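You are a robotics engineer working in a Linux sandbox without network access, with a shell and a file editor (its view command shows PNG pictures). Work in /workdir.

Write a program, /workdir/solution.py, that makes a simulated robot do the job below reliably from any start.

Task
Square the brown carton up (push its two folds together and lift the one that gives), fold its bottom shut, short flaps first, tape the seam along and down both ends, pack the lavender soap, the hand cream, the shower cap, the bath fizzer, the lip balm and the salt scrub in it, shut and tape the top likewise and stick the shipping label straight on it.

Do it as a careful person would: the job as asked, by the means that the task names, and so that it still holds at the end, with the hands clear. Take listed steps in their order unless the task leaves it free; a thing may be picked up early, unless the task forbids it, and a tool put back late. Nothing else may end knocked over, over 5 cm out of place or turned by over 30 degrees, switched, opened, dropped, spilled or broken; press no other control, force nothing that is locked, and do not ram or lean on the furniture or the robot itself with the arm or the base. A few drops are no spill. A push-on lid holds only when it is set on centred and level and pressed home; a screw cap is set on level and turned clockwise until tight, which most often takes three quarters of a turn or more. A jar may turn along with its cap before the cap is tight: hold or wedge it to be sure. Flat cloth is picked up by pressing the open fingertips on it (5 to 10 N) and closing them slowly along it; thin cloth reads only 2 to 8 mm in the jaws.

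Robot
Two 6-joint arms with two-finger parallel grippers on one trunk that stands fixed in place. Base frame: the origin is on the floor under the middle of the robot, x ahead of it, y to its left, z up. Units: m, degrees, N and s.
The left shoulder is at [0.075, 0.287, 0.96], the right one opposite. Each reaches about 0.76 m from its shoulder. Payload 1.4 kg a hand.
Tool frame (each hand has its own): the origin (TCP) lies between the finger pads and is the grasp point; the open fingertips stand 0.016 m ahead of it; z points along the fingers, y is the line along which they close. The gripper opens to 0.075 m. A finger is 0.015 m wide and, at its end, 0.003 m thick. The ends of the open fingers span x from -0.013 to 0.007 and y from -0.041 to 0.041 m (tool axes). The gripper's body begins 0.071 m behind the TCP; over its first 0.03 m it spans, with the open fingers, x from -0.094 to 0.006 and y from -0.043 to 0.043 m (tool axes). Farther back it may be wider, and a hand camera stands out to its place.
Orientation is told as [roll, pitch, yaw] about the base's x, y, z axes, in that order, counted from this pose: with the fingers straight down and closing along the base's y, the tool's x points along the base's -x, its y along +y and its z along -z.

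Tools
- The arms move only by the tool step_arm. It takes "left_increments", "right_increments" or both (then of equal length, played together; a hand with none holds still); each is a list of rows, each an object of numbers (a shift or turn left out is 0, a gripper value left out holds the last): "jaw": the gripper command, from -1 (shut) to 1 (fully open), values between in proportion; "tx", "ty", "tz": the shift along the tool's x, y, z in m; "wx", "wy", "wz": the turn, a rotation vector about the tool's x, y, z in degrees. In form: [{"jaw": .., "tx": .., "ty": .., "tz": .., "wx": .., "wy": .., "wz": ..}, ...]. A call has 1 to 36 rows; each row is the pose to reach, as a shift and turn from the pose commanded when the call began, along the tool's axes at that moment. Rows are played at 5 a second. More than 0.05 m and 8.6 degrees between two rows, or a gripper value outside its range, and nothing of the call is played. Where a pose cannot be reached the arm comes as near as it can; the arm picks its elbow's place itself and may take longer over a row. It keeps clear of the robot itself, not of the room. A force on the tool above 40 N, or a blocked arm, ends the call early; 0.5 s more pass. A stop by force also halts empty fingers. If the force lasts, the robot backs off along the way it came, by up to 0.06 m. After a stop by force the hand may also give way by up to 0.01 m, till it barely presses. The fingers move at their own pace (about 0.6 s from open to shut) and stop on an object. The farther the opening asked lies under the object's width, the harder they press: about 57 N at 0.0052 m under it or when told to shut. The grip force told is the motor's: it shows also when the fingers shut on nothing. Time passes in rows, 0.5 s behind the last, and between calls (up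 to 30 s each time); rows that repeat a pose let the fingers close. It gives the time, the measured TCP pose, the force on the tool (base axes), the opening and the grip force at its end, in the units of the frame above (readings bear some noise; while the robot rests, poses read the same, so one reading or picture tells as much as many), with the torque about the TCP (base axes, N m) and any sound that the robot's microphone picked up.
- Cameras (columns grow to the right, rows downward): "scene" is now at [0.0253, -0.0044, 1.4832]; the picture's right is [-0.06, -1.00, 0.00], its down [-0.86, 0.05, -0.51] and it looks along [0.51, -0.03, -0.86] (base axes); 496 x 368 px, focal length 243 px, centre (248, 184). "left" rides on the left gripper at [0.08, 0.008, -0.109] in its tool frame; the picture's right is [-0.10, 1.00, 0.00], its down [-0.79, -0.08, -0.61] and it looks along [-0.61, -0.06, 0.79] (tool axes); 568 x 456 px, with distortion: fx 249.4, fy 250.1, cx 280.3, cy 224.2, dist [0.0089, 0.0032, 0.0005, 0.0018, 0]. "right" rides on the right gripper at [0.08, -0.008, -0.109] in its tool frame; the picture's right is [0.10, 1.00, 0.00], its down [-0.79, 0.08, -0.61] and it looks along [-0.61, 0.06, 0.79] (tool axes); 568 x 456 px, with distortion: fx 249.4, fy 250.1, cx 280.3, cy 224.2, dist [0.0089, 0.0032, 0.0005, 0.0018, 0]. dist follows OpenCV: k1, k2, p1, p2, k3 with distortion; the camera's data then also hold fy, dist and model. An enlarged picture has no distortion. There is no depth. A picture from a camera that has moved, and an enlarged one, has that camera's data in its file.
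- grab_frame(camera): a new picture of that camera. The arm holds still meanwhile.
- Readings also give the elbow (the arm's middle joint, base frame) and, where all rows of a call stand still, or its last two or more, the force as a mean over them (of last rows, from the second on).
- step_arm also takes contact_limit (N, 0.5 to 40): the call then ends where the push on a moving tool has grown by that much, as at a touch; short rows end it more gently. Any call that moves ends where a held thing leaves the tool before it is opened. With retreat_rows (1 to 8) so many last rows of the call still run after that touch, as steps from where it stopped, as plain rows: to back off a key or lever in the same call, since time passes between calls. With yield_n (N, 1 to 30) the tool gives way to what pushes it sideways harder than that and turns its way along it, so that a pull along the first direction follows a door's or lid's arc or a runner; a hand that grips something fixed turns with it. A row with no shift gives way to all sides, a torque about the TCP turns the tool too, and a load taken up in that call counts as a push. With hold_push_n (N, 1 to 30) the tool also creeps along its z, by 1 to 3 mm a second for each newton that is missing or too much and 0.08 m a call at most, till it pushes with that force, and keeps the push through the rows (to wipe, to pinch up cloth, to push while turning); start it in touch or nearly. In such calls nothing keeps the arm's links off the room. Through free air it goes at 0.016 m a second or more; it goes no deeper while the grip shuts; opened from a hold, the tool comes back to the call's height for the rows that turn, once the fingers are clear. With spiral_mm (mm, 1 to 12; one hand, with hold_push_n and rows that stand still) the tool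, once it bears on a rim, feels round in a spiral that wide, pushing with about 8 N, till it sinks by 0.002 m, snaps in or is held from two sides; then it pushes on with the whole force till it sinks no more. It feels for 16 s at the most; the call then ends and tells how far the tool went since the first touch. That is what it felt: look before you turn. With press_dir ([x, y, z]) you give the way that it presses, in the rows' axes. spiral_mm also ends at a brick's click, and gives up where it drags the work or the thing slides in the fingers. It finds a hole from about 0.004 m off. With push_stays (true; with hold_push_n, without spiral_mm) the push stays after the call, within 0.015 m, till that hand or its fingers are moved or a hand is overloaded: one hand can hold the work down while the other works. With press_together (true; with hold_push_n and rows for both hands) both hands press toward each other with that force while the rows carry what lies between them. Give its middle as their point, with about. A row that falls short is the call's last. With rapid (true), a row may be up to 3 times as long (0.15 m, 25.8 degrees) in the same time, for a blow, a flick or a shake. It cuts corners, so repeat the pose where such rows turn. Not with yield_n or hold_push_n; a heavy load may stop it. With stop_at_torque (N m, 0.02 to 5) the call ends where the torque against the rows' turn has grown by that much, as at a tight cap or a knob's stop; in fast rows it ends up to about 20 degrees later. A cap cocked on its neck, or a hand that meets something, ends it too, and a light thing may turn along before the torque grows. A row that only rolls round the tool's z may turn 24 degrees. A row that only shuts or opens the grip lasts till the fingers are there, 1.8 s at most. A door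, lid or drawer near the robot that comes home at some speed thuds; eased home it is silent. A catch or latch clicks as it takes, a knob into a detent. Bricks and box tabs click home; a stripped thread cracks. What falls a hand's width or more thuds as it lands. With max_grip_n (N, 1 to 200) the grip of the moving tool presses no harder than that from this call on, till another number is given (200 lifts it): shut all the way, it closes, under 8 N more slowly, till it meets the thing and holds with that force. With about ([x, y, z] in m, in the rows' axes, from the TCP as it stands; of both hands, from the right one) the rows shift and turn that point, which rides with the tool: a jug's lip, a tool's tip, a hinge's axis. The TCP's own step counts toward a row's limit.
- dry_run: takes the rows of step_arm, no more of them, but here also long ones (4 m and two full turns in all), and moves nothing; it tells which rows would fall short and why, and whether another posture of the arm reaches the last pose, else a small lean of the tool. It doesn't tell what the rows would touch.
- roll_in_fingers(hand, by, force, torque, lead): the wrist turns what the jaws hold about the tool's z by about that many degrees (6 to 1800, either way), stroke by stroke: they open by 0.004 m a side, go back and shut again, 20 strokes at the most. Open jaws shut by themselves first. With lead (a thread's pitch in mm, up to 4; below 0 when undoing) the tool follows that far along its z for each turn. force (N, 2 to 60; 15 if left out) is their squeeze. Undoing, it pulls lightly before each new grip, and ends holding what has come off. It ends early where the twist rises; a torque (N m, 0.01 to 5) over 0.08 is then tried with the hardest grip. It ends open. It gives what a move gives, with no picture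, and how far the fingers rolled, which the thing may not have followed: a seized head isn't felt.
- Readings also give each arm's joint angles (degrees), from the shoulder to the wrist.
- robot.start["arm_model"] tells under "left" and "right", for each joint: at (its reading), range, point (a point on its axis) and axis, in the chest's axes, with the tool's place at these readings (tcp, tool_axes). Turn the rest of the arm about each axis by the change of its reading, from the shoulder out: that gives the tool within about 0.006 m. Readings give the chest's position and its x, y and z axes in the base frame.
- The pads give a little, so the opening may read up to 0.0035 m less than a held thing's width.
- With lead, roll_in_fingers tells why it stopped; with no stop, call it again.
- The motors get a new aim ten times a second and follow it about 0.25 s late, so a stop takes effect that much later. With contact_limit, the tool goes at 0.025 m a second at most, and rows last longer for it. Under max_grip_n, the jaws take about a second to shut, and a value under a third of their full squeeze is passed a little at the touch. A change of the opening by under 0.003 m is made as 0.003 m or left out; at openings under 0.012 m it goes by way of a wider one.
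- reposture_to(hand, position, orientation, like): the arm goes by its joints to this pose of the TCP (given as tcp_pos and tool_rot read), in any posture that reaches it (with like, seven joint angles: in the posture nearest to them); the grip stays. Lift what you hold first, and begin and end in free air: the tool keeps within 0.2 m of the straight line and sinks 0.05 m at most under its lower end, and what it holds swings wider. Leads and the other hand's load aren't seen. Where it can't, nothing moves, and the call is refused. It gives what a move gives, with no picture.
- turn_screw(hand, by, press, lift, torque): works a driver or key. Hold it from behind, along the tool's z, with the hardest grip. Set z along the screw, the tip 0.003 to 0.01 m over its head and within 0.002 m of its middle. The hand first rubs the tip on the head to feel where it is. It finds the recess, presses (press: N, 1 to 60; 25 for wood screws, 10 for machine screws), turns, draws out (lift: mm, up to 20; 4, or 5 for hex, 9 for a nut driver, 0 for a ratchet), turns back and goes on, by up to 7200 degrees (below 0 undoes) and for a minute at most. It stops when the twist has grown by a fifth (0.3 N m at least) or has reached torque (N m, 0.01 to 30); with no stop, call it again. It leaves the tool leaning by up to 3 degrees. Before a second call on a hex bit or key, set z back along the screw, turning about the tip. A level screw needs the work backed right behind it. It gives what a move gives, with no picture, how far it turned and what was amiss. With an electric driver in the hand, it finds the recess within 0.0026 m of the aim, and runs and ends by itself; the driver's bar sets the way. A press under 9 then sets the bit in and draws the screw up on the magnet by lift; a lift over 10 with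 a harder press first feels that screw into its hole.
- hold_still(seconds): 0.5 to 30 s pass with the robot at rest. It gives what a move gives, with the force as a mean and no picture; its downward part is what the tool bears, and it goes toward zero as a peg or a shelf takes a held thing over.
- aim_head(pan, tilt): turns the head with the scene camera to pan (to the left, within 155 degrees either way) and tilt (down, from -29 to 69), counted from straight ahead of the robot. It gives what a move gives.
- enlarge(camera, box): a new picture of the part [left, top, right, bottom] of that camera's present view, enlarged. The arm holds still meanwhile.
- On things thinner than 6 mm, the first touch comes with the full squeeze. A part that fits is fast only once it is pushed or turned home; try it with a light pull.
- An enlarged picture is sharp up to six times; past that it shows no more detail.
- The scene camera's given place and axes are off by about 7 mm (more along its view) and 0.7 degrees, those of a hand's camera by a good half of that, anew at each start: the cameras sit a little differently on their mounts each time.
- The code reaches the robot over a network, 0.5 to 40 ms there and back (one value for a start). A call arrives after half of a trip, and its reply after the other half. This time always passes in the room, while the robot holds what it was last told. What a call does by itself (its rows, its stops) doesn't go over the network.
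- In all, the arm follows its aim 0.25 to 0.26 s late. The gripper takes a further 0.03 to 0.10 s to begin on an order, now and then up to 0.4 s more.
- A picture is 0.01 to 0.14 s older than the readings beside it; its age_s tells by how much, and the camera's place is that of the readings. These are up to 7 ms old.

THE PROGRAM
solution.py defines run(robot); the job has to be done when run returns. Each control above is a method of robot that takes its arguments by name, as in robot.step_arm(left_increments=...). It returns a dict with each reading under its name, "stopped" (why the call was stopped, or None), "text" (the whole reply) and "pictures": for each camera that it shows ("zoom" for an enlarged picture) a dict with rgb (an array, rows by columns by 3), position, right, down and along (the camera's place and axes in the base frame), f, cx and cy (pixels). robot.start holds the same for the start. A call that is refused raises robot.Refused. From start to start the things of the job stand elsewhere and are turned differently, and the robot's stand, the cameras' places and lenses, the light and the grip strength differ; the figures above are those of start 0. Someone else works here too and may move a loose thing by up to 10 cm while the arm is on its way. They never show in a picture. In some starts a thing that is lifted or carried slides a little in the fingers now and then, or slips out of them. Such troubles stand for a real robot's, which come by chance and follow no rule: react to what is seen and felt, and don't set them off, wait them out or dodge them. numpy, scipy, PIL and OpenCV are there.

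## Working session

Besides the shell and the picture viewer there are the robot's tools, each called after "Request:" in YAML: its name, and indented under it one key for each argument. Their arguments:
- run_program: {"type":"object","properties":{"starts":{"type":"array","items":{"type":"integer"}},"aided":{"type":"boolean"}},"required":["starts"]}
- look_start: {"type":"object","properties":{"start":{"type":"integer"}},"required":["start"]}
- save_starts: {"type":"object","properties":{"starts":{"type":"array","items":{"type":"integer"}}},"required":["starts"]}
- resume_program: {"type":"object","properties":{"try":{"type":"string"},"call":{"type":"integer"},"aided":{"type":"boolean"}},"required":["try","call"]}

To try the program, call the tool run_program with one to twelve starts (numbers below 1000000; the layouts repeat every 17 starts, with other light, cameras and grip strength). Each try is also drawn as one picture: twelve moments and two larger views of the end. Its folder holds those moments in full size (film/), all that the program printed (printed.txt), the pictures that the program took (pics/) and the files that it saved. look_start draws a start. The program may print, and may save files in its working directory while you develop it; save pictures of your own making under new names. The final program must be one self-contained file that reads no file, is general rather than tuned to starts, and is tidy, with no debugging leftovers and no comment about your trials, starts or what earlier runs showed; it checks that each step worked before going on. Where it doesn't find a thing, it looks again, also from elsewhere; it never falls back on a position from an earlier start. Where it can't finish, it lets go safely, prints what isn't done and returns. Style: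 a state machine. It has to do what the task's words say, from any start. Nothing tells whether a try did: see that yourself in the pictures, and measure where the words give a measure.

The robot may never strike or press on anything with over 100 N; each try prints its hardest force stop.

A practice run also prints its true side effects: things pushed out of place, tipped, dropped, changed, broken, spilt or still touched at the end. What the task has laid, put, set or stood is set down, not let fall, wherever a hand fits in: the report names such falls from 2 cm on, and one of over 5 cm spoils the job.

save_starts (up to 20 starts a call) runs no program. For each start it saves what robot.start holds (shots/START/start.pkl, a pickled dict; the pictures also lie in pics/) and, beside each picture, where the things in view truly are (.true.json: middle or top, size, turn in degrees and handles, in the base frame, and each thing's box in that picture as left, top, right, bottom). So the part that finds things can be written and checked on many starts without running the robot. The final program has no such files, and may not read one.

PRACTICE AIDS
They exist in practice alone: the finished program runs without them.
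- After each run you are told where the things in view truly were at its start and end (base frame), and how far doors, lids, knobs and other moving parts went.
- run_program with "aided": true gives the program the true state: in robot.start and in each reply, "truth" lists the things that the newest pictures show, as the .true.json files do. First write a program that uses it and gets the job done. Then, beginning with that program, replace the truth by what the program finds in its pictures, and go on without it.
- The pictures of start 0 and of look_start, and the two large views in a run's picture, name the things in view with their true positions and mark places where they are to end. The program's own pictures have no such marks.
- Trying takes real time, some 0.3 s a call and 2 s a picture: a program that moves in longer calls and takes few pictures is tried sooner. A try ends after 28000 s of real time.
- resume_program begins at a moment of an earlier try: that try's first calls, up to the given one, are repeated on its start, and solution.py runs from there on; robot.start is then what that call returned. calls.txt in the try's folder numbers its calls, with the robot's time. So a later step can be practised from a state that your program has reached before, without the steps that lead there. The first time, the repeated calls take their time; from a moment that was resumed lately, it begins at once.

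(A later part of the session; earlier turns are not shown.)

```bash
cd /workdir/src; cat a_geo.py b_plan.py
```

```text
from contextlib import suppress

import cv2
import numpy as np
from scipy import sparse
from scipy.sparse.csgraph import connected_components
from scipy.spatial.transform import Rotation

# ---------------------------------------------------------------- geometry

X, Y, Z = np.eye(3)
DOWN = np.diag([-1.0, 1, -1])
TABLE = 0.74


class Trouble(Exception):
    """A step did not work."""


def V(*a):
    return np.array(a, float)


def unit(v):
    return np.asarray(v, float) / np.linalg.norm(v)


def sin(deg):
    return np.sin(np.radians(deg))


def cos(deg):
    return np.cos(np.radians(deg))


def wrap(deg, period=360):
    return (deg + period / 2) % period - period / 2


def heading(v):
    return np.degrees(np.arctan2(v[1], v[0]))


def turn(axis, deg):
    return Rotation.from_rotvec(unit(axis) * np.radians(deg)).as_matrix()


def spin(k, deg):
    """Turns about axis k by an angle or an array of angles."""
    R = np.zeros(np.shape(deg) + (3, 3))
    i, j = (k + 1) % 3, (k + 2) % 3
    R[..., k, k] = 1
    R[..., i, i] = R[..., j, j] = cos(deg)
    R[..., j, i], R[..., i, j] = sin(deg), -sin(deg)
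    return R


def axes(z, x=None, y=None):
    z = unit(z)
    x = np.cross(y, z) if x is None else x
    x = unit(x - z * np.dot(x, z))
    return np.column_stack([x, np.cross(z, x), z])


def pose(p=(0, 0, 0), R=np.eye(3)):
    """A pose, or an array of them."""
    T = np.tile(np.eye(4), np.shape(p)[:-1] + (1, 1))
    T[..., :3, :3], T[..., :3, 3] = R, p
    return T


def flat(x, y, yaw, z=TABLE):
    """A level frame, or an array of them."""
    x, y, yaw, z = np.broadcast_arrays(x, y, yaw, z)
    return pose(np.stack([x, y, z], -1), spin(2, yaw))


def spot_of(T):
    return V(T[0, 3], T[1, 3], heading(T[:3, 0]))


def inv(T):
    return pose(-T[:3, :3].T @ T[:3, 3], T[:3, :3].T)


def at(T, p):
    return np.asarray(p, float) @ T[:3, :3].T + T[:3, 3]


def shifted(T, d):
    return pose(T[:3, 3] + d, T[:3, :3])


def about(T, point, axis, deg):
    R = turn(axis, deg)
    return pose(point + R @ (T[:3, 3] - point), R @ T[:3, :3])


def rotvec(R):
    return Rotation.from_matrix(R).as_rotvec()


def gap(A, B):
    """Distance and angle between two poses."""
    return V(np.linalg.norm(A[:3, 3] - B[:3, 3]), np.degrees(np.linalg.norm(rotvec(A[:3, :3].T @ B[:3, :3]))))


def blend(A, B, s):
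    R = Rotation.from_rotvec(rotvec(A[:3, :3].T @ B[:3, :3]) * s).as_matrix()
    return pose(A[:3, 3] + s * (B[:3, 3] - A[:3, 3]), A[:3, :3] @ R)


def leaning(lean, pitch=0):
    """The axes of a tool that points down, to the left by lean and ahead by pitch."""
    return spin(0, lean) @ spin(1, -pitch) @ DOWN


def block(T, lo, hi):
    """A box given by two corners in the frame T."""
    return inv(T @ pose((V(*lo) + V(*hi)) / 2)), np.abs(V(*hi) - V(*lo)) / 2


# -------------------------------------------------------------- kinematics

HANDS = ('left', 'right')
SIDE = {'left': 1.0, 'right': -1.0}
OTHER = {'left': 'right', 'right': 'left'}
FLANGE = np.array([[0.0, 0, 1], [0, 1, 0], [-1, 0, 0]])
TOOL = V(0.044, 0, 0.1663)
TIP = V(0, 0, 0.016)
LIMITS = np.array([[-148, 173], [-88, 118], [2, 175], [-88, 88], [2, 178], [-118, 118.0]])
SHOULDER = {h: V(0.06, 0.3 * s, 0.96) for h, s in SIDE.items()}
SHIFT = {h: np.zeros(3) for h in HANDS}            # how far each arm's foot truly lies from that
ZERO = {h: np.zeros(6) for h in HANDS}             # and each joint from its reading; both are measured at the start
SERVO = np.radians(V(350, 330, 330, 17, 17, 10))   # N m per degree between a joint and its command
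FLEX = V(0, 0.04, 0.04, 0.45, 0.85, 0.8)           # degrees per N m that the motors do not read


def rpy(angles):
    return Rotation.from_euler('xyz', angles, degrees=True).as_matrix() @ DOWN


def tip(p, R, side=0.0):
    """The tool pose that has its fingertips, or the one at tool y = side, at p."""
    return pose(np.asarray(p, float) - R @ (TIP + Y * side), R)


def tip_of(T, side=0.0):
    return at(T, TIP + Y * side)


def links(h, Q):
    """For postures Q: the places of the joints from the shoulder out, and the axes of the link behind each."""
    s = SIDE[h]
    R1 = spin(2, -s * Q[..., 0])
    R2 = R1 @ spin(1, Q[..., 1])
    R3 = R2 @ spin(1, Q[..., 2] - 90)
    R4 = R3 @ spin(1, Q[..., 3])
    R5 = R4 @ spin(2, s * (Q[..., 4] - 90)) @ spin(0, -s * Q[..., 5]) @ FLANGE
    shoulder = SHOULDER[h] + SHIFT[h] + R1 @ V(0.02, 0, 0)
    elbow = shoulder + R2 @ V(0, 0, 0.264)
    wrist = elbow + R3 @ V(0.245, 0, 0.06)
    return (shoulder, elbow, wrist, wrist + R4 @ V(0.074, 0, 0)), (R2, R3, R4, R5)


def fk(h, q):
    p, R = links(h, q)
    return pose(p[3] + R[3] @ TOOL, R[3])


def ik(h, T):
    """The postures for tool poses, and the room that each leaves to the nearest limit (about in degrees)."""
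    s, R = SIDE[h], T[..., :3, :3]
    w = T[..., :3, 3] - R @ TOOL - SHOULDER[h] - SHIFT[h]
    swing = np.degrees(np.arctan2(w[..., 1], w[..., 0]))
    M = spin(2, -swing) @ R @ FLANGE.T
    yaw = np.degrees(np.arcsin(np.clip(M[..., 1, 0], -1, 1)))
    pitch = np.degrees(np.arctan2(-M[..., 2, 0], M[..., 0, 0]))
    roll = np.degrees(np.arctan2(-M[..., 1, 2], M[..., 1, 1]))
    out, up = np.hypot(w[..., 0], w[..., 1]) - 0.02 - 0.074 * cos(pitch), w[..., 2] + 0.074 * sin(pitch)
    d, a, b = np.hypot(out, up), 0.264, np.hypot(0.245, 0.06)
    q2 = np.degrees(np.arctan2(out, up) - np.arccos(np.clip((a * a + d * d - b * b) / (2 * a * d), -1, 1)))
    q3 = 180 + np.degrees(np.arctan2(0.06, 0.245) - np.arccos(np.clip((a * a + b * b - d * d) / (2 * a * b), -1, 1)))
    Q = np.stack([-s * swing, q2, q3, wrap(pitch - q2 - q3 + 90), 90 + s * yaw, -s * roll], -1)
    stretch, axis = a + b - d, np.hypot(w[..., 0], w[..., 1]) - 0.06
    turning = np.minimum(Q - ZERO[h] - LIMITS[:, 0], LIMITS[:, 1] + ZERO[h] - Q).min(-1)
    return Q, np.minimum(turning, 333 * np.minimum(stretch, axis))


def jacobian(h, q, point):
    """The motion of a point on the tool, and the tool's turn, for a radian of each joint."""
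    s = SIDE[h]
    p, R = links(h, q)
    axis = np.array([-s * Z, R[0][:, 1], R[0][:, 1], R[0][:, 1], s * R[2][:, 2], -s * R[3][:, 2]])
    origin = np.array([SHOULDER[h] + SHIFT[h], *p, p[3]])
    return np.r_[np.cross(axis, point - origin).T, axis.T]


def weight(h, q):
    """The torques of the arm's own weight on its joints."""
    (shoulder, elbow, wrist, flange), R = links(h, q)
    parts = [(1.0, (shoulder + elbow) / 2, 2), (0.9, (elbow + wrist) / 2, 3), (0.4, wrist, 3), (0.4, flange, 4),
             (0.8, flange + R[3] @ (TOOL + V(-0.032, 0, -0.092)), 6)]
    return sum(-9.81 * mass * jacobian(h, q, p)[2] * (np.arange(6) < n) for mass, p, n in parts)


# ---------------------------------------------------------------- planning

FIXED = [block(pose(), (-0.08, -0.425, 0.85), (0.157, 0.425, 0.895)), block(pose(), (-0.075, -0.035, 0.89), (0, 0.035, 1.6)),
         block(pose(), (-0.08, -0.07, 1.4), (0.08, 0.07, 1.6)), block(pose(), (0.1, -1, 0.6), (1.2, 1, TABLE))]
POSTURES = np.array([turn(spin(2, way) @ X, lean) @ spin(2, roll) @ DOWN for lean in range(0, 71, 10)
                     for way in np.linspace(0, 360, max(1, int(36 * sin(lean))), endpoint=False) for roll in range(0, 360, 15)])


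def hand_balls(width, tips=True):
    """Balls (x, y, z, radius in the tool frame) that stand for a gripper, with or without its fingertips."""
    finger = ((0.0145, -0.008, 0.0015), (0.003, -0.014, 0.003), (-0.01, -0.022, 0.0045), (-0.03, -0.048, 0.0075),
              (-0.045, -0.074, 0.01), (-0.06, -0.1, 0.012))
    out = [(x, s * (width / 2 + r), z, r) for s in (-1, 1) for z, back, r in finger[0 if tips else 2:]
           for x in np.linspace(back + r, 0.006 - r, 2 + int(-back / 0.03))]
    out += [(x, y, -0.081, 0.011) for x in np.linspace(-0.084, -0.004, 4) for y in (-0.033, 0, 0.033)]
    out += [(-0.044, 0, z, 0.036) for z in (-0.115, -0.14)]
    return np.array(out + [(0.088, 0, -0.12, 0.02)] + [(x, 0, -0.13, 0.01) for x in (0.005, 0.03, 0.055)])


def balls(h, Q, hand):
    """Centres (postures x balls x 3) and radii of the balls that stand for an arm."""
    (shoulder, elbow, wrist, flange), R = links(h, np.atleast_2d(Q))
    root = elbow + R[1] @ V(0.05, 0, 0.06)
    arm = [shoulder + (elbow - shoulder) * k for k in (0.5, 0.75, 1)] + [root + (wrist - root) * k for k in np.linspace(0, 1, 6)]
    arm += [flange + R[2] @ (Z * z) for z in (0, 0.04, 0.07)]
    tool = flange[:, None] + (hand[:, :3] + TOOL) @ R[3].transpose(0, 2, 1)
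    return np.concatenate([np.stack(arm, 1), tool], 1), np.r_[0.05, 0.05, 0.06, [0.04] * 5, 0.047, [0.04] * 3, hand[:, 3]]


def swept(h, poses, hand):
    """The balls of an arm at all of the tool's poses."""
    P, r = balls(h, ik(h, np.array(poses))[0], hand)
    return np.concatenate(P), np.tile(r, len(P))


def clearance(P, r, blocks, other=None):
    """The least distance, up to 6 cm, of each posture's balls from the boxes and from the balls of the other arm."""
    best, lo, hi = np.full(len(P), 0.06), P.min(0), P.max(0)
    for Ti, half in blocks:
        near = np.all(np.abs(at(Ti, (lo + hi) / 2)) - (hi - lo) / 2 @ np.abs(Ti[:3, :3]).T - half < r[:, None] + 0.06, 1)
        if near.any():
            x, y, z = np.moveaxis(np.abs(at(Ti, P[:, near])) - half, -1, 0)
            outside = np.sqrt(np.maximum(x, 0) ** 2 + np.maximum(y, 0) ** 2 + np.maximum(z, 0) ** 2)
            best = np.minimum(best, (outside + np.minimum(np.maximum(x, np.maximum(y, z)), 0) - r[near]).min(1))
    if other is not None:
        O, radius = other
        d = np.sqrt(np.maximum((P * P).sum(-1)[..., None] + (O * O).sum(-1) - 2 * P @ O.T, 0))
        best = np.minimum(best, (d - r[:, None] - radius).min((1, 2)))
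    return best


def lack(value, wanted):
    return np.maximum(0, 1 - value / wanted) ** 2


def route(h, start, goal, hand, blocks, other, margin=0.025):
    """Postures from start to goal that keep the margin, or as much of it as the two ends allow."""
    scale, rng = V(1.5, 1.5, 1.2, 0.7, 0.6, 0.4), np.random.default_rng(0)
    least = min(5, ik(h, fk(h, np.array([start, goal])))[1].min() - 1)

    def free(Q):
        same, room = ik(h, fk(h, np.atleast_2d(Q)))
        return np.where((room > least) & (np.abs(same - Q).max(-1) < 1), clearance(*balls(h, Q, hand), blocks, other), -1)

    def clear(a, b):
        Q = a + (b - a) * np.linspace(0, 1, 2 + int(np.abs((b - a) * scale).max() / 3))[:, None]
        near_ends = [c + 0.0005 * np.linalg.norm((Q - q) * scale, axis=1) for c, q in zip(ends, (start, goal))]
        return np.all(free(Q) >= np.minimum(margin, np.minimum(*near_ends)))

    ends = np.minimum(free([start, goal]) - 0.002, margin)
    if clear(start, goal):
        return [start, goal]
    trees = [[start]], [[goal]]
    for k in range(2000):
        q = start + (goal - start) * rng.uniform(-0.1, 1.1) + rng.normal(size=6) * (6 + k * 0.04) / scale
        q = np.clip(q, LIMITS[:, 0] + 6, LIMITS[:, 1] - 6)
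        if free(q)[0] < margin:
            continue
        near = [min(tree, key=lambda way: np.linalg.norm((way[-1] - q) * scale) + 10 * len(way)) for tree in trees]
        linked = [clear(way[-1], q) for way in near]
        if all(linked):
            way, out, i = near[0] + [q] + near[1][::-1], [start], 0
            while i < len(way) - 1:
                i = next(j for j in range(len(way) - 1, i, -1) if j == i + 1 or clear(way[i], way[j]))
                out.append(way[i])
            return out
        for tree, way, ok in zip(trees, near, linked):
            if ok:
                tree.append(way + [q])
    raise Trouble(f'there is no free way for the {h} arm')


def trace(g, h, points, scenes, other=None, width=0.0, cost_of=None):
    """Tool poses that take the fingertips through the points with reach and clearance to spare, turning little on the way."""
    R, blocks, stages = POSTURES, FIXED + g.boxes(g.carton), []
    quat = Rotation.from_matrix(R).as_quat()
    for k, p in enumerate(points):
        T, hand = pose(p - R @ TIP, R), hand_balls(np.broadcast_to(width, len(points))[k], tips=False)
        Q, room = ik(h, T)
        ok = np.flatnonzero(room > min(2, room.max() - 3))
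        cost = 2 * lack(room[ok], 20) + (0 if cost_of is None else cost_of(k, R[ok]))
        clear = clearance(*balls(h, Q[ok], hand), blocks + scenes[k % len(scenes)])
        cost += 2 * lack(clear, 0.015)
        keep = np.argsort(cost)[:400]
        ok, cost, clear, back = ok[keep], cost[keep], clear[keep], None
        if other is not None:
            apart = clearance(*balls(h, Q[ok], hand), [], other)
            cost += 3 * lack(apart, 0.035)
            clear = np.minimum(clear, apart)  # dev
        if stages:
            move = np.degrees(2 * np.arccos(np.minimum(1, np.abs(quat[ok] @ quat[stages[-1][0]].T))))
            total = stages[-1][1] + move / 60 + 0.3 * (move / 20) ** 2
            back, cost = total.argmin(1), cost + total.min(1)
        stages.append((ok, cost, back, T[ok], room[ok], clear))
    i, out = stages[-1][1].argmin(), []
    notes = []  # dev
    for _, _, back, T, room, clear in stages[::-1]:
        out.append(T[i])
        notes.append(f'{room[i]:.0f}/{clear[i] * 1000:.0f}')  # dev
        i = i if back is None else back[i]
    log('   trace', h, round(stages[-1][1].min(), 1), *notes[::-1])  # dev
    return out[::-1]


def merits(g, h, options, scenes=((),), width=0.0, other=None, cost=0.0, hand=None, but=None):
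    """For paths (options x steps x poses): how much reach and clearance they have to spare, less their cost; from 1 on it is ample.

    The thing that is worked on, the carton unless it is given as but, counts only by the boxes in scenes, for each step."""
    Q, room = ik(h, np.asarray(options))
    room, hand = room.min(1), hand_balls(width, tips=False) if hand is None else hand
    ok = np.argsort(np.broadcast_to(cost, len(room)) - np.minimum(room, 20) / 15)[:400]
    clear, apart, blocks = np.full(len(room), -1.0), np.full(len(room), 0.06), FIXED + g.boxes(but or g.carton)
    steps = [balls(h, Q[ok, k], hand) for k in range(Q.shape[1])]
    clear[ok] = np.min([clearance(*b, blocks + list(scenes[k % len(scenes)])) for k, b in enumerate(steps)], 0)
    apart[ok] = np.min([clearance(*b, [], other) for b in steps], 0)
    spare = np.array([room / 15, clear / 0.01, apart / 0.03])
    g.spared = room, clear, apart  # dev
    return np.minimum(spare.min(0), 1) + 0.1 * np.minimum(spare, 2).sum(0) - 0.3 - cost


def choose(g, h, options, *args, **more):
    i = int(merits(g, h, options, *args, **more).argmax())
    log('   choose', sys._getframe(1).f_code.co_name, h, i, 'room %.0f clear %.0f apart %.0f' % tuple(v[i] * k for v, k in zip(g.spared, (1, 1000, 1000))))  # dev
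    return i


def crowding(g, thing, F, body, tools, margin=0.03, overhang=0):
    """For level frames F of a thing: how much its body's points lack clearance and table, and its tool poses reach and clearance.

    Each of the tools is a hand, the poses of which it needs any one, and the hand's balls."""
    blocks, P = g.boxes(thing), body @ F[:, :3, :3].transpose(0, 2, 1) + F[:, None, :3, 3]
    cost = 3 * lack(clearance(P, np.zeros(len(body)), blocks), margin) + 3 * lack(g.inside_table(P).min(1) + overhang, 0.02)
    for h, options, hand in tools:
        Q, room = ik(h, (F[:, None] @ np.array(options)).reshape(-1, 4, 4))
        cost += (lack(room, 20) + lack(clearance(*balls(h, Q, hand), FIXED[:3] + blocks), 0.02)).reshape(len(F), -1).min(1)
    return cost


def cheapest(cost, near, spread):
    """The row of numbers with the least cost, and that cost; rows are drawn ever closer round the best so far."""
    rng, best = np.random.default_rng(0), V(*near)
    for share in (1, 0.6, 0.35, 0.2, 0.1):
        rows = np.r_[[best], best + share * V(*spread) * rng.normal(size=(100, len(best)))]
        costs = cost(rows)
        best = rows[costs.argmin()]
    return best, costs.min()
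```

```bash
cd /workdir/src; cat c_arms.py d_carton.py g_shapes.py
```

```text
# -------------------------------------------------------------------- arms

class Load:
    """What a hand holds, in its tool frame: balls that stand for it, its mass and middle, and the point that does the work."""

    def __init__(self, balls=np.zeros((0, 4)), mass=0.0, middle=TIP, point=TIP):
        self.balls, self.mass, self.middle, self.point, self.thing, self.home = balls, mass, middle, point, None, None


EMPTY = Load()


class Arms:
    """The two arms, addressed by where the tools truly are.

    The joints are soft, so each command is the aim plus a bias that is learnt from the readings
    as the arm goes, plus the lead that it takes to push with a wanted force."""

    def __init__(self, robot):
        self.robot, self.last, self.heard = robot, robot.start, ''
        self.bias = {h: np.zeros(6) for h in HANDS}
        self.push = {h: np.zeros(3) for h in HANDS}
        self.drag = {h: np.zeros(3) for h in HANDS}
        self.load = dict.fromkeys(HANDS, EMPTY)
        self.sent, self.adrift = {h: self.read(h) for h in HANDS}, set()
        self.aim = {h: self.tcp(h) for h in HANDS}

    def boxes(self, *but):
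        """What there is to keep clear of."""
        return []

    def correct(self, h, shift, zero):
        self.sent[h] = shifted(self.sent[h], shift)
        SHIFT[h] += shift
        ZERO[h] += zero
        self.relax(h)

    def call(self, name, **args):
        reply = getattr(self.robot, name)(**args)
        if 'left_tcp_pos' in reply:
            self.last = reply
        self.heard += ''.join(line for line in reply['text'].splitlines() if line.startswith('heard'))
        return reply

    def read(self, h):
        return pose(self.last[h + '_tcp_pos'] + SHIFT[h], rpy(self.last[h + '_tool_rot']))

    def width(self, h):
        return self.last[h + '_width']

    def strain(self, h):
        """The torques with which the motors press toward their command."""
        return SERVO * (ik(h, self.sent[h])[0] - ik(h, self.read(h))[0])

    def joints(self, h):
        q = ik(h, self.read(h))[0]
        return q + ZERO[h] + FLEX * (weight(h, q) - self.strain(h))

    def tcp(self, h):
        return fk(h, self.joints(h))

    def force(self, h):
        """The force with which the tool pushes on its work."""
        return -np.array(self.last[h + '_force']) - 9.81 * self.load[h].mass * Z

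    def body(self, h):
        P, r = balls(h, self.joints(h), np.r_[hand_balls(self.width(h)), self.load[h].balls])
        return P[0], r

    def command(self, h, T):
        q, load = ik(h, T)[0], self.load[h]
        torque = jacobian(h, q, at(T, load.point))[:3].T @ (self.push[h] + self.drag[h]) + 9.81 * load.mass * jacobian(h, q, at(T, load.middle))[2]
        lead = torque * (1 / SERVO + FLEX)
        return fk(h, q - ZERO[h] - FLEX * weight(h, q) + self.bias[h] + lead)

    def move(self, paths, v=0.2, w=40, rest=0, width=None, **options):
        """Takes each hand through its list of poses, together."""
        paths = {h: P if isinstance(P, list) else [P] for h, P in paths.items()}
        rows = {h: [(self.sent[h], self.aim[h])] for h in paths}
        for k in range(max(map(len, paths.values()))):
            goal = {h: P[min(k, len(P) - 1)] for h, P in paths.items()}
            ends = {h: (rows[h][-1], (self.command(h, T), T)) for h, T in goal.items()}
            n = max(1, int(np.ceil(max(max(gap(a[0], b[0]) * 5 / (v, w)) for a, b in ends.values()) - 0.01)))
            for h, (a, b) in ends.items():
                rows[h] += [(blend(a[0], b[0], i / n), blend(a[1], b[1], i / n)) for i in range(1, n + 1)]
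        rows = {h: R[1:] + R[-1:] * rest for h, R in rows.items()}
        for k in range(0, max(map(len, rows.values())), 36):
            self.send({h: R[k:k + 36] for h, R in rows.items()}, width or {}, options)

    def send(self, rows, width, options):
        args = {}
        for h, R in rows.items():
            steps = [inv(self.sent[h]) @ T for T, _ in R]
            values = [map(float, (*D[:3, 3], *np.degrees(rotvec(D[:3, :3])))) for D in steps]
            jaw = {'jaw': float(np.clip(width[h] / 0.0375 - 1, -1, 1))} if h in width else {}
            args[h + '_increments'] = [dict(zip(('tx', 'ty', 'tz', 'wx', 'wy', 'wz'), row), **jaw) for row in values]
        reply = self.call('step_arm', **args, **options)
        for h, R in rows.items():
            self.sent[h], self.aim[h] = R[-1]
            short = h + ' hand out of reach' in reply['text']
            if reply['stopped'] or short:
                self.adrift.add(h)
            if reply['stopped'] or (short and any(gap(self.sent[h], self.read(h)) > (0.005, 2))):
                self.sent[h] = self.read(h)
                self.relax(h)
        if reply['stopped']:
            raise Trouble(reply['stopped'])
        if 'would meet' in reply['text']:
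            raise Trouble('an arm is in the way of the other')

    def anchor(self, h):
        """After a move that fell short the robot's command is known only roughly; in free air it can be set outright."""
        angles = Rotation.from_matrix(self.sent[h][:3, :3] @ DOWN.T).as_euler('xyz', degrees=True)
        with suppress(self.robot.Refused):
            self.call('reposture_to', hand=h, position=(self.sent[h][:3, 3] - SHIFT[h]).tolist(), orientation=angles.tolist(),
                      like=list(self.last[h + '_joint angles']))
            self.adrift.remove(h)

    def error(self, h):
        return at(self.aim[h], self.load[h].point) - at(self.tcp(h), self.load[h].point)

    def learn(self, h, most, gain=0.7):
        """Adds to the bias what the tool is off its aim, or off its force along a wanted push; most (N) bounds it."""
        T, wanted = self.tcp(h), np.linalg.norm(self.push[h])
        J = jacobian(h, self.joints(h), at(T, self.load[h].point))
        error = np.r_[self.error(h), rotvec(self.aim[h][:3, :3] @ T[:3, :3].T)]
        n = self.push[h] / max(wanted, 1e-9)
        error[:3] -= n * (n @ error[:3])
        step = np.degrees(np.linalg.lstsq(J, error, rcond=0.01)[0]) + J[:3].T @ n * (wanted - n @ self.force(h)) / SERVO
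        bound = (V(2, 2, 2, 0.3, 0.3, 0.2) + most * V(0.45, 0.45, 0.4, 0.24, 0.17, 0.08)) / SERVO + (wanted > 0) * V(2, 2, 2, 0, 0, 0)
        self.bias[h] = np.clip(self.bias[h] + gain * step, -bound, bound)

    def follow(self, paths, hold=(), most=12, v=0.08, w=30, **options):
        """Like move, but pose by pose, learning the bias on the way; the hands in hold keep their place."""
        paths = {h: P if isinstance(P, list) else [P] for h, P in paths.items()}
        for k in range(max(map(len, paths.values()))):
            goal = {h: self.aim[h] for h in hold} | {h: P[min(k, len(P) - 1)] for h, P in paths.items()}
            self.move(goal, v, w, **options)
            for h in goal:
                self.learn(h, most)

    def settle(self, *hands, near=0.0012, most=6):
        for _ in range(4):
            if all(np.linalg.norm(self.error(h)) < near for h in hands):
                return
            for h in hands:
                self.learn(h, most)
            self.move({h: self.aim[h] for h in hands})

    def forget(self, h):
        self.bias[h], self.push[h], self.drag[h] = np.zeros(6), np.zeros(3), np.zeros(3)

    def relax(self, *hands):
        """Stops pushing: the tools are to stay where they are."""
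        for h in hands:
            self.aim[h] = self.tcp(h)
            self.forget(h)

    def grip(self, h, width, rows=4, **options):
        self.move({h: self.aim[h]}, rest=rows - 1, width={h: width}, **options)

    def touch(self, h, way, force, step=0.004):
        """Goes along a way step by step, till the tool meets something."""
        start, before, n = self.aim[h], self.force(h), int(np.ceil(np.linalg.norm(way) / step))
        for k in range(1, n + 1):
            self.move({h: shifted(start, way * k / n)}, v=0.04)
            if unit(way) @ (self.force(h) - before) > force:
                return

    def travel(self, h, goal, blocks=(), width=None):
        """Takes a hand through free air to a pose, round the boxes and the other arm."""
        q, room = ik(h, goal)
        if room < 0:
            raise Trouble(f'a pose is out of reach of the {h} arm')
        hand = np.r_[hand_balls(max(self.width(h), width or 0)), self.load[h].balls]
        P, r = self.body(OTHER[h])
        way = route(h, ik(h, self.aim[h])[0], q, hand, FIXED + self.boxes() + list(blocks), (P, r + 0.015))
        self.swing({h: way}, width=None if width is None else {h: width})
        if h in self.adrift:
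            self.anchor(h)

    def swing(self, ways, **options):
        """Takes arms by their joints through lists of postures, together."""
        paths, shares = {h: [] for h in ways}, np.linspace(0, 1, 11)
        for k in range(1, min(map(len, ways.values()))):
            fine = [[fk(h, Q[k - 1] + (Q[k] - Q[k - 1]) * s) for s in shares] for h, Q in ways.items()]
            n = max(1, int(np.ceil(10 * max(max(gap(A, B) * 5 / (0.21, 38)) for F in fine for A, B in zip(F, F[1:])))))
            for h, Q in ways.items():
                paths[h] += [fk(h, Q[k - 1] + (Q[k] - Q[k - 1]) * i / n) for i in range(1, n + 1)]
        for h in ways:
            self.forget(h)
        self.move(paths, v=0.245, w=42.5, **options)


PARK = {h: pose([0.1, 0.62 * s, 1.0], rpy([0, 0, 60 * s])) for h, s in SIDE.items()}
ASIDE = {h: pose([0.3, 0.33 * s, 1.0], DOWN) for h, s in SIDE.items()}


# ------------------------------------------------------- the carton's shape

HALF = V(0.11, 0.075)      # half the inner length and width
FLAP, CARD = 0.075, 0.0035
WALL = 0.101               # height of the long walls; the short ones end CREASE lower at the shut end
CREASE = 0.005
FLOOR, RIM = 0.0075, 0.1028     # inside the upright carton; its long creases
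FAR, LEFT, NEAR, RIGHT = range(4)


def flap_frame(S, rim, which, deg):
    """A flap of the standing carton S: origin in the middle of its crease, z up the flap, x out of its outer face."""
    return S @ flat(0, 0, 90 * which, 0) @ pose([HALF[which % 2], 0, rim - CREASE * (1 - which % 2)], spin(1, -deg))


def carton_blocks(S, rim, angles, solid=False):
    out = [block(S, (-0.115, -0.08, 0), (0.115, 0.08, rim))] if solid else []
    for k, deg in enumerate(angles):
        w = HALF[1 - k % 2]
        if deg is not None:
            out.append(block(flap_frame(S, rim, k, deg), (0, -w, 0), (0.004, w, FLAP)))
        if not solid:
            out.append(block(flap_frame(S, rim, k, 0), (0, -w, -rim), (0.004, w, 0)))
    return out


LYING, STANDING, SIDEWAYS, UPRIGHT = range(4)


def carton_frames(way, x):
    """Frames of the walls and flaps. The measures: x, y, heading, the angle between the walls, the four flaps at the upper
    (or near) end, and the four at the other. A lying carton's frame is in the middle of its lowest wall."""
    angle, zero = x[:, 3], np.zeros(len(x))
    side = HALF[1] * cos(angle), HALF[1] * sin(angle)
    if way == LYING:
        B = flat(zero, -side[0], 0, CARD + side[1]) @ pose(R=np.column_stack([Y, -Z, -X]))
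    else:
        B = {STANDING: pose(Z * (WALL / 2 + FLAP)), SIDEWAYS: pose(Z * (HALF[0] + CARD), spin(1, 90)), UPRIGHT: pose(Z * (RIM - WALL / 2))}[way]
    walls = [flat(HALF[0], 0, angle - 90, 0), flat(*side, 90, 0), flat(-HALF[0], 0, angle + 90, 0), flat(-side[0], -side[1], 270, 0)]
    walls = (flat(*x.T[:3]) @ B)[:, None] @ np.stack(walls, 1)
    hinges = np.tile(np.eye(4), (len(x), 8, 1, 1))
    hinges[:, :, :3, :3] = np.repeat([np.eye(3), spin(0, 180)], 4, 0) @ spin(1, -x[:, 4:])
    hinges[:, :, 0, 3], hinges[:, :, 2, 3] = CARD / 2, np.outer([1, -1], [SHORT_WALL / 2, WALL / 2] * 2).ravel()
    return np.concatenate([walls, np.tile(walls, (1, 2, 1, 1)) @ hinges], 1)


SHORT_WALL = 0.094
SHUT_BELOW = V(90, 0, 0, 0, 0, 90, 90, 90, 90)
PANELS = [Solid((0, -w, -h / 2), (CARD, w, h / 2), step=0.011) for w, h in [(HALF[1], SHORT_WALL), (HALF[0], WALL)] * 2]
PANELS += [Solid((-CARD / 2, -w, 0), (CARD / 2, w, FLAP), step=0.011).above(0.001) for w in [HALF[1] - 0.004, HALF[0] - 0.0005] * 4]
CARTON = [Shape(PANELS, 0.22 if way == LYING else 0.15, frames=lambda x, way=way: carton_frames(way, x)) for way in range(4)]

# The gun's frame lies in the middle of its roller, with x from the handle to the nose and y toward the roll.
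ROLLER, ROLL, GUN_HALF = 0.012, V(-0.1035, 0.0595, 0), 0.029
GUN = Shape([Solid((-0.157, 0.006, -0.024), (-0.05, 0.113, 0.0245), True, 0.006), Solid((-0.1415, 0.0215, 0), (-0.0655, 0.0975, 0.026), True, 0.006),
             Solid((-0.292, 0.0225, -0.014), (-0.163, 0.0415, 0.015), step=0.005), Solid((-0.0115, -0.0115, -0.025), (0.0115, 0.0115, 0.025), True, 0.006)],
            0.2, (355, 0.28), z=TABLE + GUN_HALF)
FEEDER = Shape([Solid((-0.023, -0.059, 0), (0.082, 0.059, 0.074)), Solid((-0.0575, -0.0385, 0.075), (0.057, 0.0385, 0.0765), step=0.006)], 0.08)
TRAY = Shape([Solid((-0.11, -0.135, 0), (0.11, 0.135, 0.01))], 0.15)
TRAY_FLOOR = TABLE + 0.004
LEAFLET = Shape([Solid((0, -0.21, 0), (0.002, 0.21, 0.297), step=0.012, frame=pose(R=spin(1, 30)))], 0.2)
```

```bash
cd /workdir/src; cat h_bench.py o_job.py
```

```text
# --------------------------------------------------- the things on the table

class Thing:
    """Something on the table: its shape, and its measures x as last seen or as expected.

    Until it has been found, x is the middle of the range (x, y, heading) in which it is sought."""
    spread, sure = (), 0.7

    def __init__(self, name, shape, x, reach):
        self.name, self.shape, self.x, self.range = name, shape, V(*x), (V(*x), reach)

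    @property
    def frame(self):
        return self.shape.frames(self.x[None])[0, 0]

    def blocks(self):
        return self.shape.blocks(self.x)

    def guesses(self):
        return [(self.shape, self.x)]

    def search(self, views, reach, others, tries):
        return self.shape.search(views, self.x, V(*reach) * (1, 1, self.range[1][2] > 0), self.spread, others, tries)


class Gun(Thing):
    def blocks(self):
        return super().blocks() + [block(self.frame, (-0.165, -0.012, -GUN_HALF), (0.012, 0.045, GUN_HALF))]


class Carton(Thing):
    sure = 0.55

    def __init__(self):
        super().__init__('carton', CARTON[LYING], (0.4, 0.15, 0, 2, *[0] * 8), (0.18, 0.22, 38))
        self.before, self.taped = [], set()     # other guesses; the ways in which it stands with tape on top

    way = property(lambda self: CARTON.index(self.shape))
    frame = property(lambda self: flat(*self.x[:3]))
    angle = property(lambda self: self.x[3])
    flaps = property(lambda self: self.x[4:8])
    rim = property(lambda self: RIM if self.way == UPRIGHT else WALL + FLAP)

    @property
    def spread(self):
        if self.way == LYING:
            return (1, *[1] * 8) if self.angle < 8 else (6, *[3] * 8)
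        if self.way in self.taped:
            return (2 * (self.way == STANDING), *[0] * 4, *[2 * (self.way == STANDING)] * 4)
        return {STANDING: (4, *[7] * 4, *[2] * 4), SIDEWAYS: (0, *[0] * 4, *[3] * 4), UPRIGHT: (0, *[7] * 4, *[0] * 4)}[self.way]

    def expect(self, way=None, frame=None, angle=None, flaps=None):
        """Notes what a step should have made of the carton; what it was till then stays a guess."""
        self.before, self.x = self.guesses(), self.x.copy()
        if way is not None:
            if way == UPRIGHT and self.way != UPRIGHT:
                self.x[3:] = SHUT_BELOW
            self.shape = CARTON[way]
        if frame is not None:
            self.x[:3] = spot_of(frame)
        if angle is not None:
            self.x[3] = angle
        for which, deg in (flaps or {}).items():
            self.x[4 + which] = deg

    def guesses(self):
        return [(self.shape, self.x)] + self.before

    def search(self, views, reach, others, tries):
        """The walls first; then each upper flap is tried at all angles."""
        x = super().search(views, reach, others, tries)
        if self.way in {STANDING, UPRIGHT} - self.taped:
            for k in (4 + RIGHT, 4 + LEFT, 4 + NEAR, 4 + FAR):
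                rows = np.tile(x, (36, 1))
                rows[1:, k] = np.arange(-9, 96, 3)
                x = max(rows, key=lambda y: self.shape.rate(views, y, others)[0] - min(abs(y[k] - self.x[k]) / 8, 4))
            x = self.shape.refine(views, x, np.r_[0.002, 0.002, 1, V(*self.spread) / 4], others, 0.002)
        return x

    def squared(self, wall):
        """Its frame once it has been pushed square while one long wall is held."""
        return self.frame @ pose(HALF[1] * (1 if wall == LEFT else -1) * V(cos(self.angle), sin(self.angle) - 1, 0))


class Good(Thing):
    """One of the things to pack. It fits a grip in so many ways. Its slot is x, y, z in the carton, where it is
    held ahead of its middle by a tool with a pitch."""

    def __init__(self, name, paint, size, ways, slot, ahead, pitch):
        self.size, self.ways, self.slot, self.ahead, self.pitch = V(*size), ways, V(*slot), ahead, pitch
        self.corners = np.array([[x, y, z] for x in (-1, 1) for y in (-1, 1) for z in (-1, 1)]) * self.size / 2
        shape = Shape([Solid(-self.size / 2, self.size / 2, ways > 4, 0.004)], size[0] / 2 + 0.005, paint, z=TRAY_FLOOR + size[2] / 2)
        super().__init__(name, shape, (0.4, -0.3, 0), (0.22, 0.22, 180 / ways * (ways <= 4)))


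# The camera has room in the carton only while the fingers are in its far half; at the near end it stays outside, over the flap.
GOODS = [('lavender soap', (270, 0.17), (0.075, 0.048, 0.028), 2, (-0.004, -0.028, 0), 0.022, 10),
         ('hand cream', (345, 0.15), (0.1, 0.032, 0.03), 2, (0.025, 0.034, 0), 0.008, 18),
         ('shower cap', (220, 0.22), (0.06, 0.045, 0.026), 2, (0.072, -0.028, 0), -0.012, 38),
         ('bath fizzer', (18, 0.6), (0.042, 0.042, 0.036), 4, (-0.075, -0.03, 0), 0, -5),
         ('lip balm', (118, 0.12), (0.04, 0.04, 0.02), 24, (0.008, -0.026, 0.028), 0, 5),
         ('salt scrub', (177, 0.2), (0.048, 0.048, 0.036), 24, (-0.068, 0.028, 0), 0, -5)]


class Bench(Arms):
    """The arms and eyes with what these have found. The list of things leaves out what is held or packed."""

    def __init__(self, robot):
        super().__init__(robot)
        self.eyes, self.things, self.edge = Eyes(self), [], None
        self.carton, self.goods = Carton(), [Good(*good) for good in GOODS]
        self.gun = Gun('tape gun', GUN, (0.55, 0.45, 0), (0.2, 0.25, 35))
        self.feeder = Thing('label feeder', FEEDER, (0.57, 0.3, 0), (0.2, 0.25, 35))
        self.tray = Thing('tray', TRAY, (0.43, -0.3, 0), (0.18, 0.18, 90))
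        self.leaflet = Thing('leaflet', LEAFLET, (0.76, 0.05, 0), (0.18, 0.2, 20))

    def boxes(self, *but):
        return [b for thing in self.things if thing not in but for b in thing.blocks()]

    def inside_table(self, P):
        """How far points lie within the part of the table that is known to be there."""
        return np.minimum(P[..., 0] - self.edge[0], self.edge[1] - P[..., 1])

    def survey(self):
        """Finds all that has not been found yet."""
        for thing in (self.gun, self.feeder, self.carton, self.tray, self.leaflet, *sorted(self.goods, key=lambda good: -good.size.prod())):
            if thing not in self.things:
                if thing in self.goods:
                    thing.range[0][:2] = self.tray.x[:2]
                self.find(thing)
        view, across = self.eyes.head(V(0.3, 0, TABLE), 1), np.linspace(-0.3, 0.4, 60)
        nearest = min(thing.shape.points(thing.x[None])[0][0, :, 0].min() for thing in self.things)
        xs = np.arange(0.15, nearest + 0.01, 0.002)
        lines = np.stack(np.broadcast_arrays(xs[:, None], across, TABLE), -1)
        seen = view.match(lines, Y, 0.005).mean(1) > 0.5
        self.edge = V(xs[seen].max() if seen.any() else nearest, at(self.gun.frame, ROLL)[1] + 0.075)
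        log('   edge', self.edge, nearest)  # dev

    def close_up(self, thing, margin=0.035):
        return self.eyes.head(thing.shape.middle(thing.x), thing.shape.size + margin)

    def fit(self, thing, views, reach, tries=1):
        """Sets a thing's measures by the best of its guesses; gives their agreement with the views, or None if too little shows."""
        others = [(t.shape, t.x) for t in self.things if t not in (thing, self.tray, self.leaflet)]
        kept, fits = thing.guesses()[0], []
        for thing.shape, thing.x in thing.guesses():
            x = thing.search(views, reach, others, tries)
            fits.append((*thing.shape.rate(views, x, others), thing.shape, x))
        _, mean, count, *best = max(fits, key=lambda fit: fit[0])
        self.report(thing, fits, views)  # dev
        if count < 0.1 * thing.shape.count + 10:
            thing.shape, thing.x = kept
            return None
        thing.shape, thing.x = best if mean > 0.6 * thing.sure else kept
        return mean

    def look(self, thing, hand=None, hidden=False):
        """Measures a thing anew, with the head or a hand's camera: near where it should be, and if need be farther off."""
        views = [self.eyes.hand(hand) if hand else self.close_up(thing)]
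        guess, mean = (thing.shape, thing.x), self.fit(thing, views, (0.013, 0.013, 6))
        if mean is None and hidden:
            return
        if mean is None or mean < thing.sure:
            near, (thing.shape, thing.x) = (thing.shape, thing.x), guess
            views.append(self.close_up(thing, 0.12))
            far = self.fit(thing, views, (0.11, 0.11, max(25, thing.range[1][2] * (thing in self.goods))), 4)
            if far is None or far < 0.6 * thing.sure:
                raise Trouble(f'the {thing.name} is not seen where it should be')
            if mean and near[0].rate(views, near[1])[0] > thing.shape.rate(views, thing.x)[0]:
                thing.shape, thing.x = near
        thing.before = []

    def confirm(self, thing, hand=None, slack=0.008):
        """Looks whether a thing is still where the arm has gone for it; gives the little that it is off."""
        before = thing.frame
        self.look(thing, hand, hidden=hand is None)
        if np.any(gap(before, thing.frame) > (slack, 700 * slack)):
            raise Trouble(f'the {thing.name} has moved')
        return thing.frame @ inv(before)

    def find(self, thing):
        """Seeks a thing all over its range, first with the head, then with a hand's camera from elsewhere."""
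        (x, reach), views = thing.range, []
        middle, h = V(*x[:2], TABLE), 'left' if x[1] > 0 else 'right'
        for k in range(3):
            views.append(self.eyes.head(middle, reach[0] + thing.shape.size) if k == 0 else self.look_from(h, middle, 60 * k - 90))
            thing.x = np.r_[x[:3], thing.x[3:]]
            self.fit(thing, views[::-1], reach, 8)
            if (self.fit(thing, views[1:] + [self.close_up(thing)], (0.025, 0.025, 8), 3) or 0) > thing.sure - 0.1 - 0.05 * k:
                self.things += [thing] * (thing not in self.things)
                return
        raise Trouble(f'the {thing.name} is not to be found')

    def look_from(self, h, point, bearing):
        """A picture of a point from a hand's camera that looks along a bearing."""
        mount = self.eyes.mount[h]
        sight = POSTURES @ mount[:3, 2]
        options = [[pose(point - R @ at(mount, 0.4 * Z), R)] for R in POSTURES]
        best = choose(self, h, options, [ON_TABLE + self.carton.blocks()], 0.075, cost=1 - sight @ unit([cos(bearing), sin(bearing), -1.5]))
        self.travel(h, options[best][0], ON_TABLE)
        view = self.eyes.hand(h)
        self.travel(h, PARK[h], ON_TABLE)
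        return view

    def take(self, h, thing, load, home):
        """Notes that a hand holds a thing, and from which pose of the tool."""
        self.things.remove(thing)
        self.load[h], load.thing, load.home = load, thing, home

    def put_back(self, h):
        """Sets down what a hand holds."""
        T, thing = self.load[h].home, self.load[h].thing
        self.travel(h, shifted(T, 0.04 * Z))
        self.follow({h: [shifted(T, 0.02 * Z), shifted(T, 0.008 * Z)]}, v=0.05)
        self.load[h], self.bias[h] = EMPTY, np.zeros(6)
        self.move({h: T}, v=0.03, rest=1)
        self.things.append(thing)
        self.grip(h, self.width(h) + 0.025, max_grip_n=200)
        self.move({h: shifted(T, 0.07 * Z)}, v=0.08)

    def let_go(self, h):
        """Frees a hand from the carton, or from what has slipped from it."""
        load = self.load[h]
        if load is not EMPTY and (not load.thing or self.width(h) < 0.008):
            if self.width(h) > 0.0015:
                self.touch(h, -0.12 * Z, 6, 0.007)
            self.things += [load.thing] * bool(load.thing)
            self.load[h] = EMPTY
        self.relax(h)
        if self.load[h] is EMPTY and self.last[h + '_finger_force'] > 3 and self.width(h) > 0.0015:
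            self.grip(h, self.width(h) + 0.015, max_grip_n=200)
        P, r = self.body(h)
        if clearance(P[None], r, self.boxes())[0] < 0.03:
            self.back_off(h)

    def back_off(self, h):
        """Draws a hand back and up, the way that is most open."""
        T, hand = self.aim[h], np.r_[hand_balls(self.width(h)), self.load[h].balls]
        ways = [unit(up * Z - T[:3, 2] + 0.7 * side) for up in (0, 0.7, 2, 6) for side in (0 * X, -X, X, -Y, Y)]
        options = [[shifted(T, d * way) for d in (0.02, 0.06)] for way in ways]
        self.move({h: options[choose(self, h, options, [self.carton.blocks()], other=self.body(OTHER[h]), hand=hand)]}, v=0.06)

    def clear_away(self, h):
        if self.load[h].thing:
            self.put_back(h)
        self.travel(h, PARK[h])

    def review(self):
        for thing in list(self.things):
            try:
                self.look(thing)
            except Trouble:
                self.find(thing)

    def stand_back(self, *hands):
        for h in hands:
            self.travel(h, ASIDE[h])


# ----------------------------------------------------------------- the job

class Job:
    """A state machine. Each state does one step and checks it; the next one follows from what is seen and what has been done."""

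    STEPS = {'calibrate': 'measuring the cameras and arms', 'survey': 'finding the things', 'lay_out': 'making room round the carton',
             'square': 'squaring the carton up', 'overbend': 'bending its walls square', 'stand': 'standing it on end',
             'ready_gun': 'laying the tape gun ready', 'near_flap': 'folding the first short flap', 'far_flap': 'folding the second short flap',
             'right_flap': 'folding the first long flap', 'left_flap': 'folding the second long flap', 'tape': 'taping the seam',
             'tip_over': 'tipping the carton over', 'set_upright': 'setting it upright',
             'pack': 'packing', 'label': 'sticking the label on', 'tidy': 'putting the tape gun back'}
    TRIES = 4

    def __init__(self, g):
        self.g, self.done, self.failures = g, set(), dict.fromkeys(self.STEPS, 0)
        self.gun_home, self.slides = None, 0

    def state(self):
        g, carton, done = self.g, self.g.carton, self.done
        top = carton.way == UPRIGHT
        wanted = {'calibrate': 'calibrate' not in done, 'survey': 'survey' not in done}
        if carton.way == LYING:
            wanted |= {'lay_out': 'lay_out' not in done, 'square': carton.angle < 25, 'overbend': carton.angle < 68, 'stand': True}
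        wanted |= {'ready_gun': self.gun_home is None, 'tip_over': carton.way == STANDING and carton.taped,
                   'set_upright': carton.way == SIDEWAYS, 'pack': top and g.goods}
        if carton.way not in carton.taped:
            wanted |= {name: (name, top) not in done for name in ('near_flap', 'far_flap', 'right_flap', 'left_flap', 'tape')}
        wanted |= {'label': 'label' not in done, 'tidy': 'tidy' not in done}
        return next((name for name, needed in wanted.items() if needed), None)

    def run(self):
        while state := self.state():
            self.g.enter(self, state)  # dev
            try:
                getattr(self, state)()
            except (Trouble, self.g.robot.Refused) as trouble:
                print(f'Trouble with {self.STEPS[state]}: {trouble}')
                log('TROUBLE', state, trouble); self.g.show()  # dev
                self.failures[state] += 1
                if self.g.strict: return  # dev
                self.recover()
                if self.failures[state] >= self.TRIES:
                    print(f'Not done: {self.STEPS[state]}, and all that comes after it.')
                    return
        print('The job is done.')

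    def recover(self):
        """Lets go, takes the hands out of the way and looks at everything anew."""
        g = self.g
        for step, *args in ((g.relax, *HANDS), (g.let_go, 'right'), (g.let_go, 'left'), (g.clear_away, 'right'), (g.clear_away, 'left'), (g.review,)):
            for _ in range(2):
                try:
                    step(*args)
                    break
                except (Trouble, g.robot.Refused) as trouble:
                    print(f'Trouble while starting afresh: {trouble}')
                    log('TROUBLE recover', step.__name__, trouble)  # dev

    def see_carton(self):
        self.g.stand_back(*HANDS)
        self.g.look(self.g.carton)
        return self.g.carton

    def calibrate(self):
        self.g.eyes.calibrate()
        self.done.add('calibrate')

    def survey(self):
        self.g.survey()
        self.done.add('survey')

    def lay_out(self):
        g = self.g
        goal, cost = squaring_place(g)
        log('   lay out', g.carton.x[:3], best_shift(g), '->', goal, cost)  # dev
        if self.slides == 3 or best_shift(g)[1] < squaring_cost(g, goal[None])[0] + 0.25 * (1 + self.slides):
            self.done.add('lay_out')
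            return
        self.slides += 1
        slide_flat(g, flat(*goal[:3]))
        g.look(g.carton)

    def square(self):
        g = self.g
        push_folds(g, best_shift(g)[0])
        g.look(g.carton)
        if g.carton.angle < 25:
            raise Trouble('the carton has not opened')

    def overbend(self):
        overbend(self.g)
        if self.see_carton().angle < 68:
            raise Trouble('the carton has sprung back too far')

    def stand(self):
        stand_up(self.g, 'right', STANDING, closing_place(self.g, WALL + FLAP) @ pose(HALF[1] * cos(self.g.carton.angle) * X))
        if self.see_carton().way != STANDING:
            raise Trouble('the carton does not stand')

    def ready_gun(self):
        g = self.g
        home = g.gun.frame
        move_gun(g, gun_place(g))
        self.gun_home = home

    def folded(self, state, which, least):
        carton = self.see_carton()
        if carton.flaps[which] < least:
            raise Trouble('the flap has sprung back')
        self.done.add((state, carton.way == UPRIGHT))

    def near_flap(self):
        crease_short(self.g, NEAR, closing_place(self.g, self.g.carton.rim))
        self.folded('near_flap', NEAR, 45)

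    def far_flap(self):
        crease_short(self.g, FAR, closing_place(self.g, self.g.carton.rim))
        self.folded('far_flap', FAR, 55)

    def right_flap(self):
        crease_first_long(self.g)
        self.folded('right_flap', RIGHT, 15)

    def left_flap(self):
        crease_second_long(self.g)
        self.folded('left_flap', LEFT, 15)

    def tape(self):
        g, carton, hand = self.g, self.g.carton, np.r_[hand_balls(0.02), gun_load(TO_TAPE).balls]
        shut_long(g, swept('left', [gun_pose(carton.frame, x, carton.rim + z, 0) for x, z in ((-0.145, -LEG), (-0.125, 0.02), (-0.075, 0.015))], hand))
        take_gun(g, TO_TAPE)
        tape(g)
        g.relax('right')
        g.move({'right': shifted(g.aim['right'], 0.04 * Z)}, v=0.08)
        g.stand_back('right')
        g.put_back('left')
        carton.taped.add(carton.way)
        self.see_carton()
        if not tape_holds(g):
            carton.taped.remove(carton.way)
            raise Trouble('the tape does not hold the seam shut')

    def tip_over(self):
        g = self.g
        goal = tipping_place(g)
        for tilt in (0, 90):
            if tilt or np.any(gap(g.carton.frame, goal) > (0.02, 6)):
                carry(g, goal, tilt)
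                self.see_carton()
        if g.carton.way == STANDING:
            raise Trouble('the carton has not tipped over')

    def set_upright(self):
        stand_up(self.g, 'left', UPRIGHT, packing_place(self.g))
        if self.see_carton().way != UPRIGHT:
            raise Trouble('the carton does not stand')

    def pack(self):
        pack(self.g, self.g.goods[0])
        if not self.g.goods:
            self.see_carton()

    def label(self):
        g = self.g
        peel_label(g)
        g.look(g.carton)
        lay_label(g)
        rub_label(g)
        self.done.add('label')

    def tidy(self):
        g = self.g
        move_gun(g, self.gun_home)
        for h in HANDS:
            g.travel(h, PARK[h])
        self.done.add('tidy')
```

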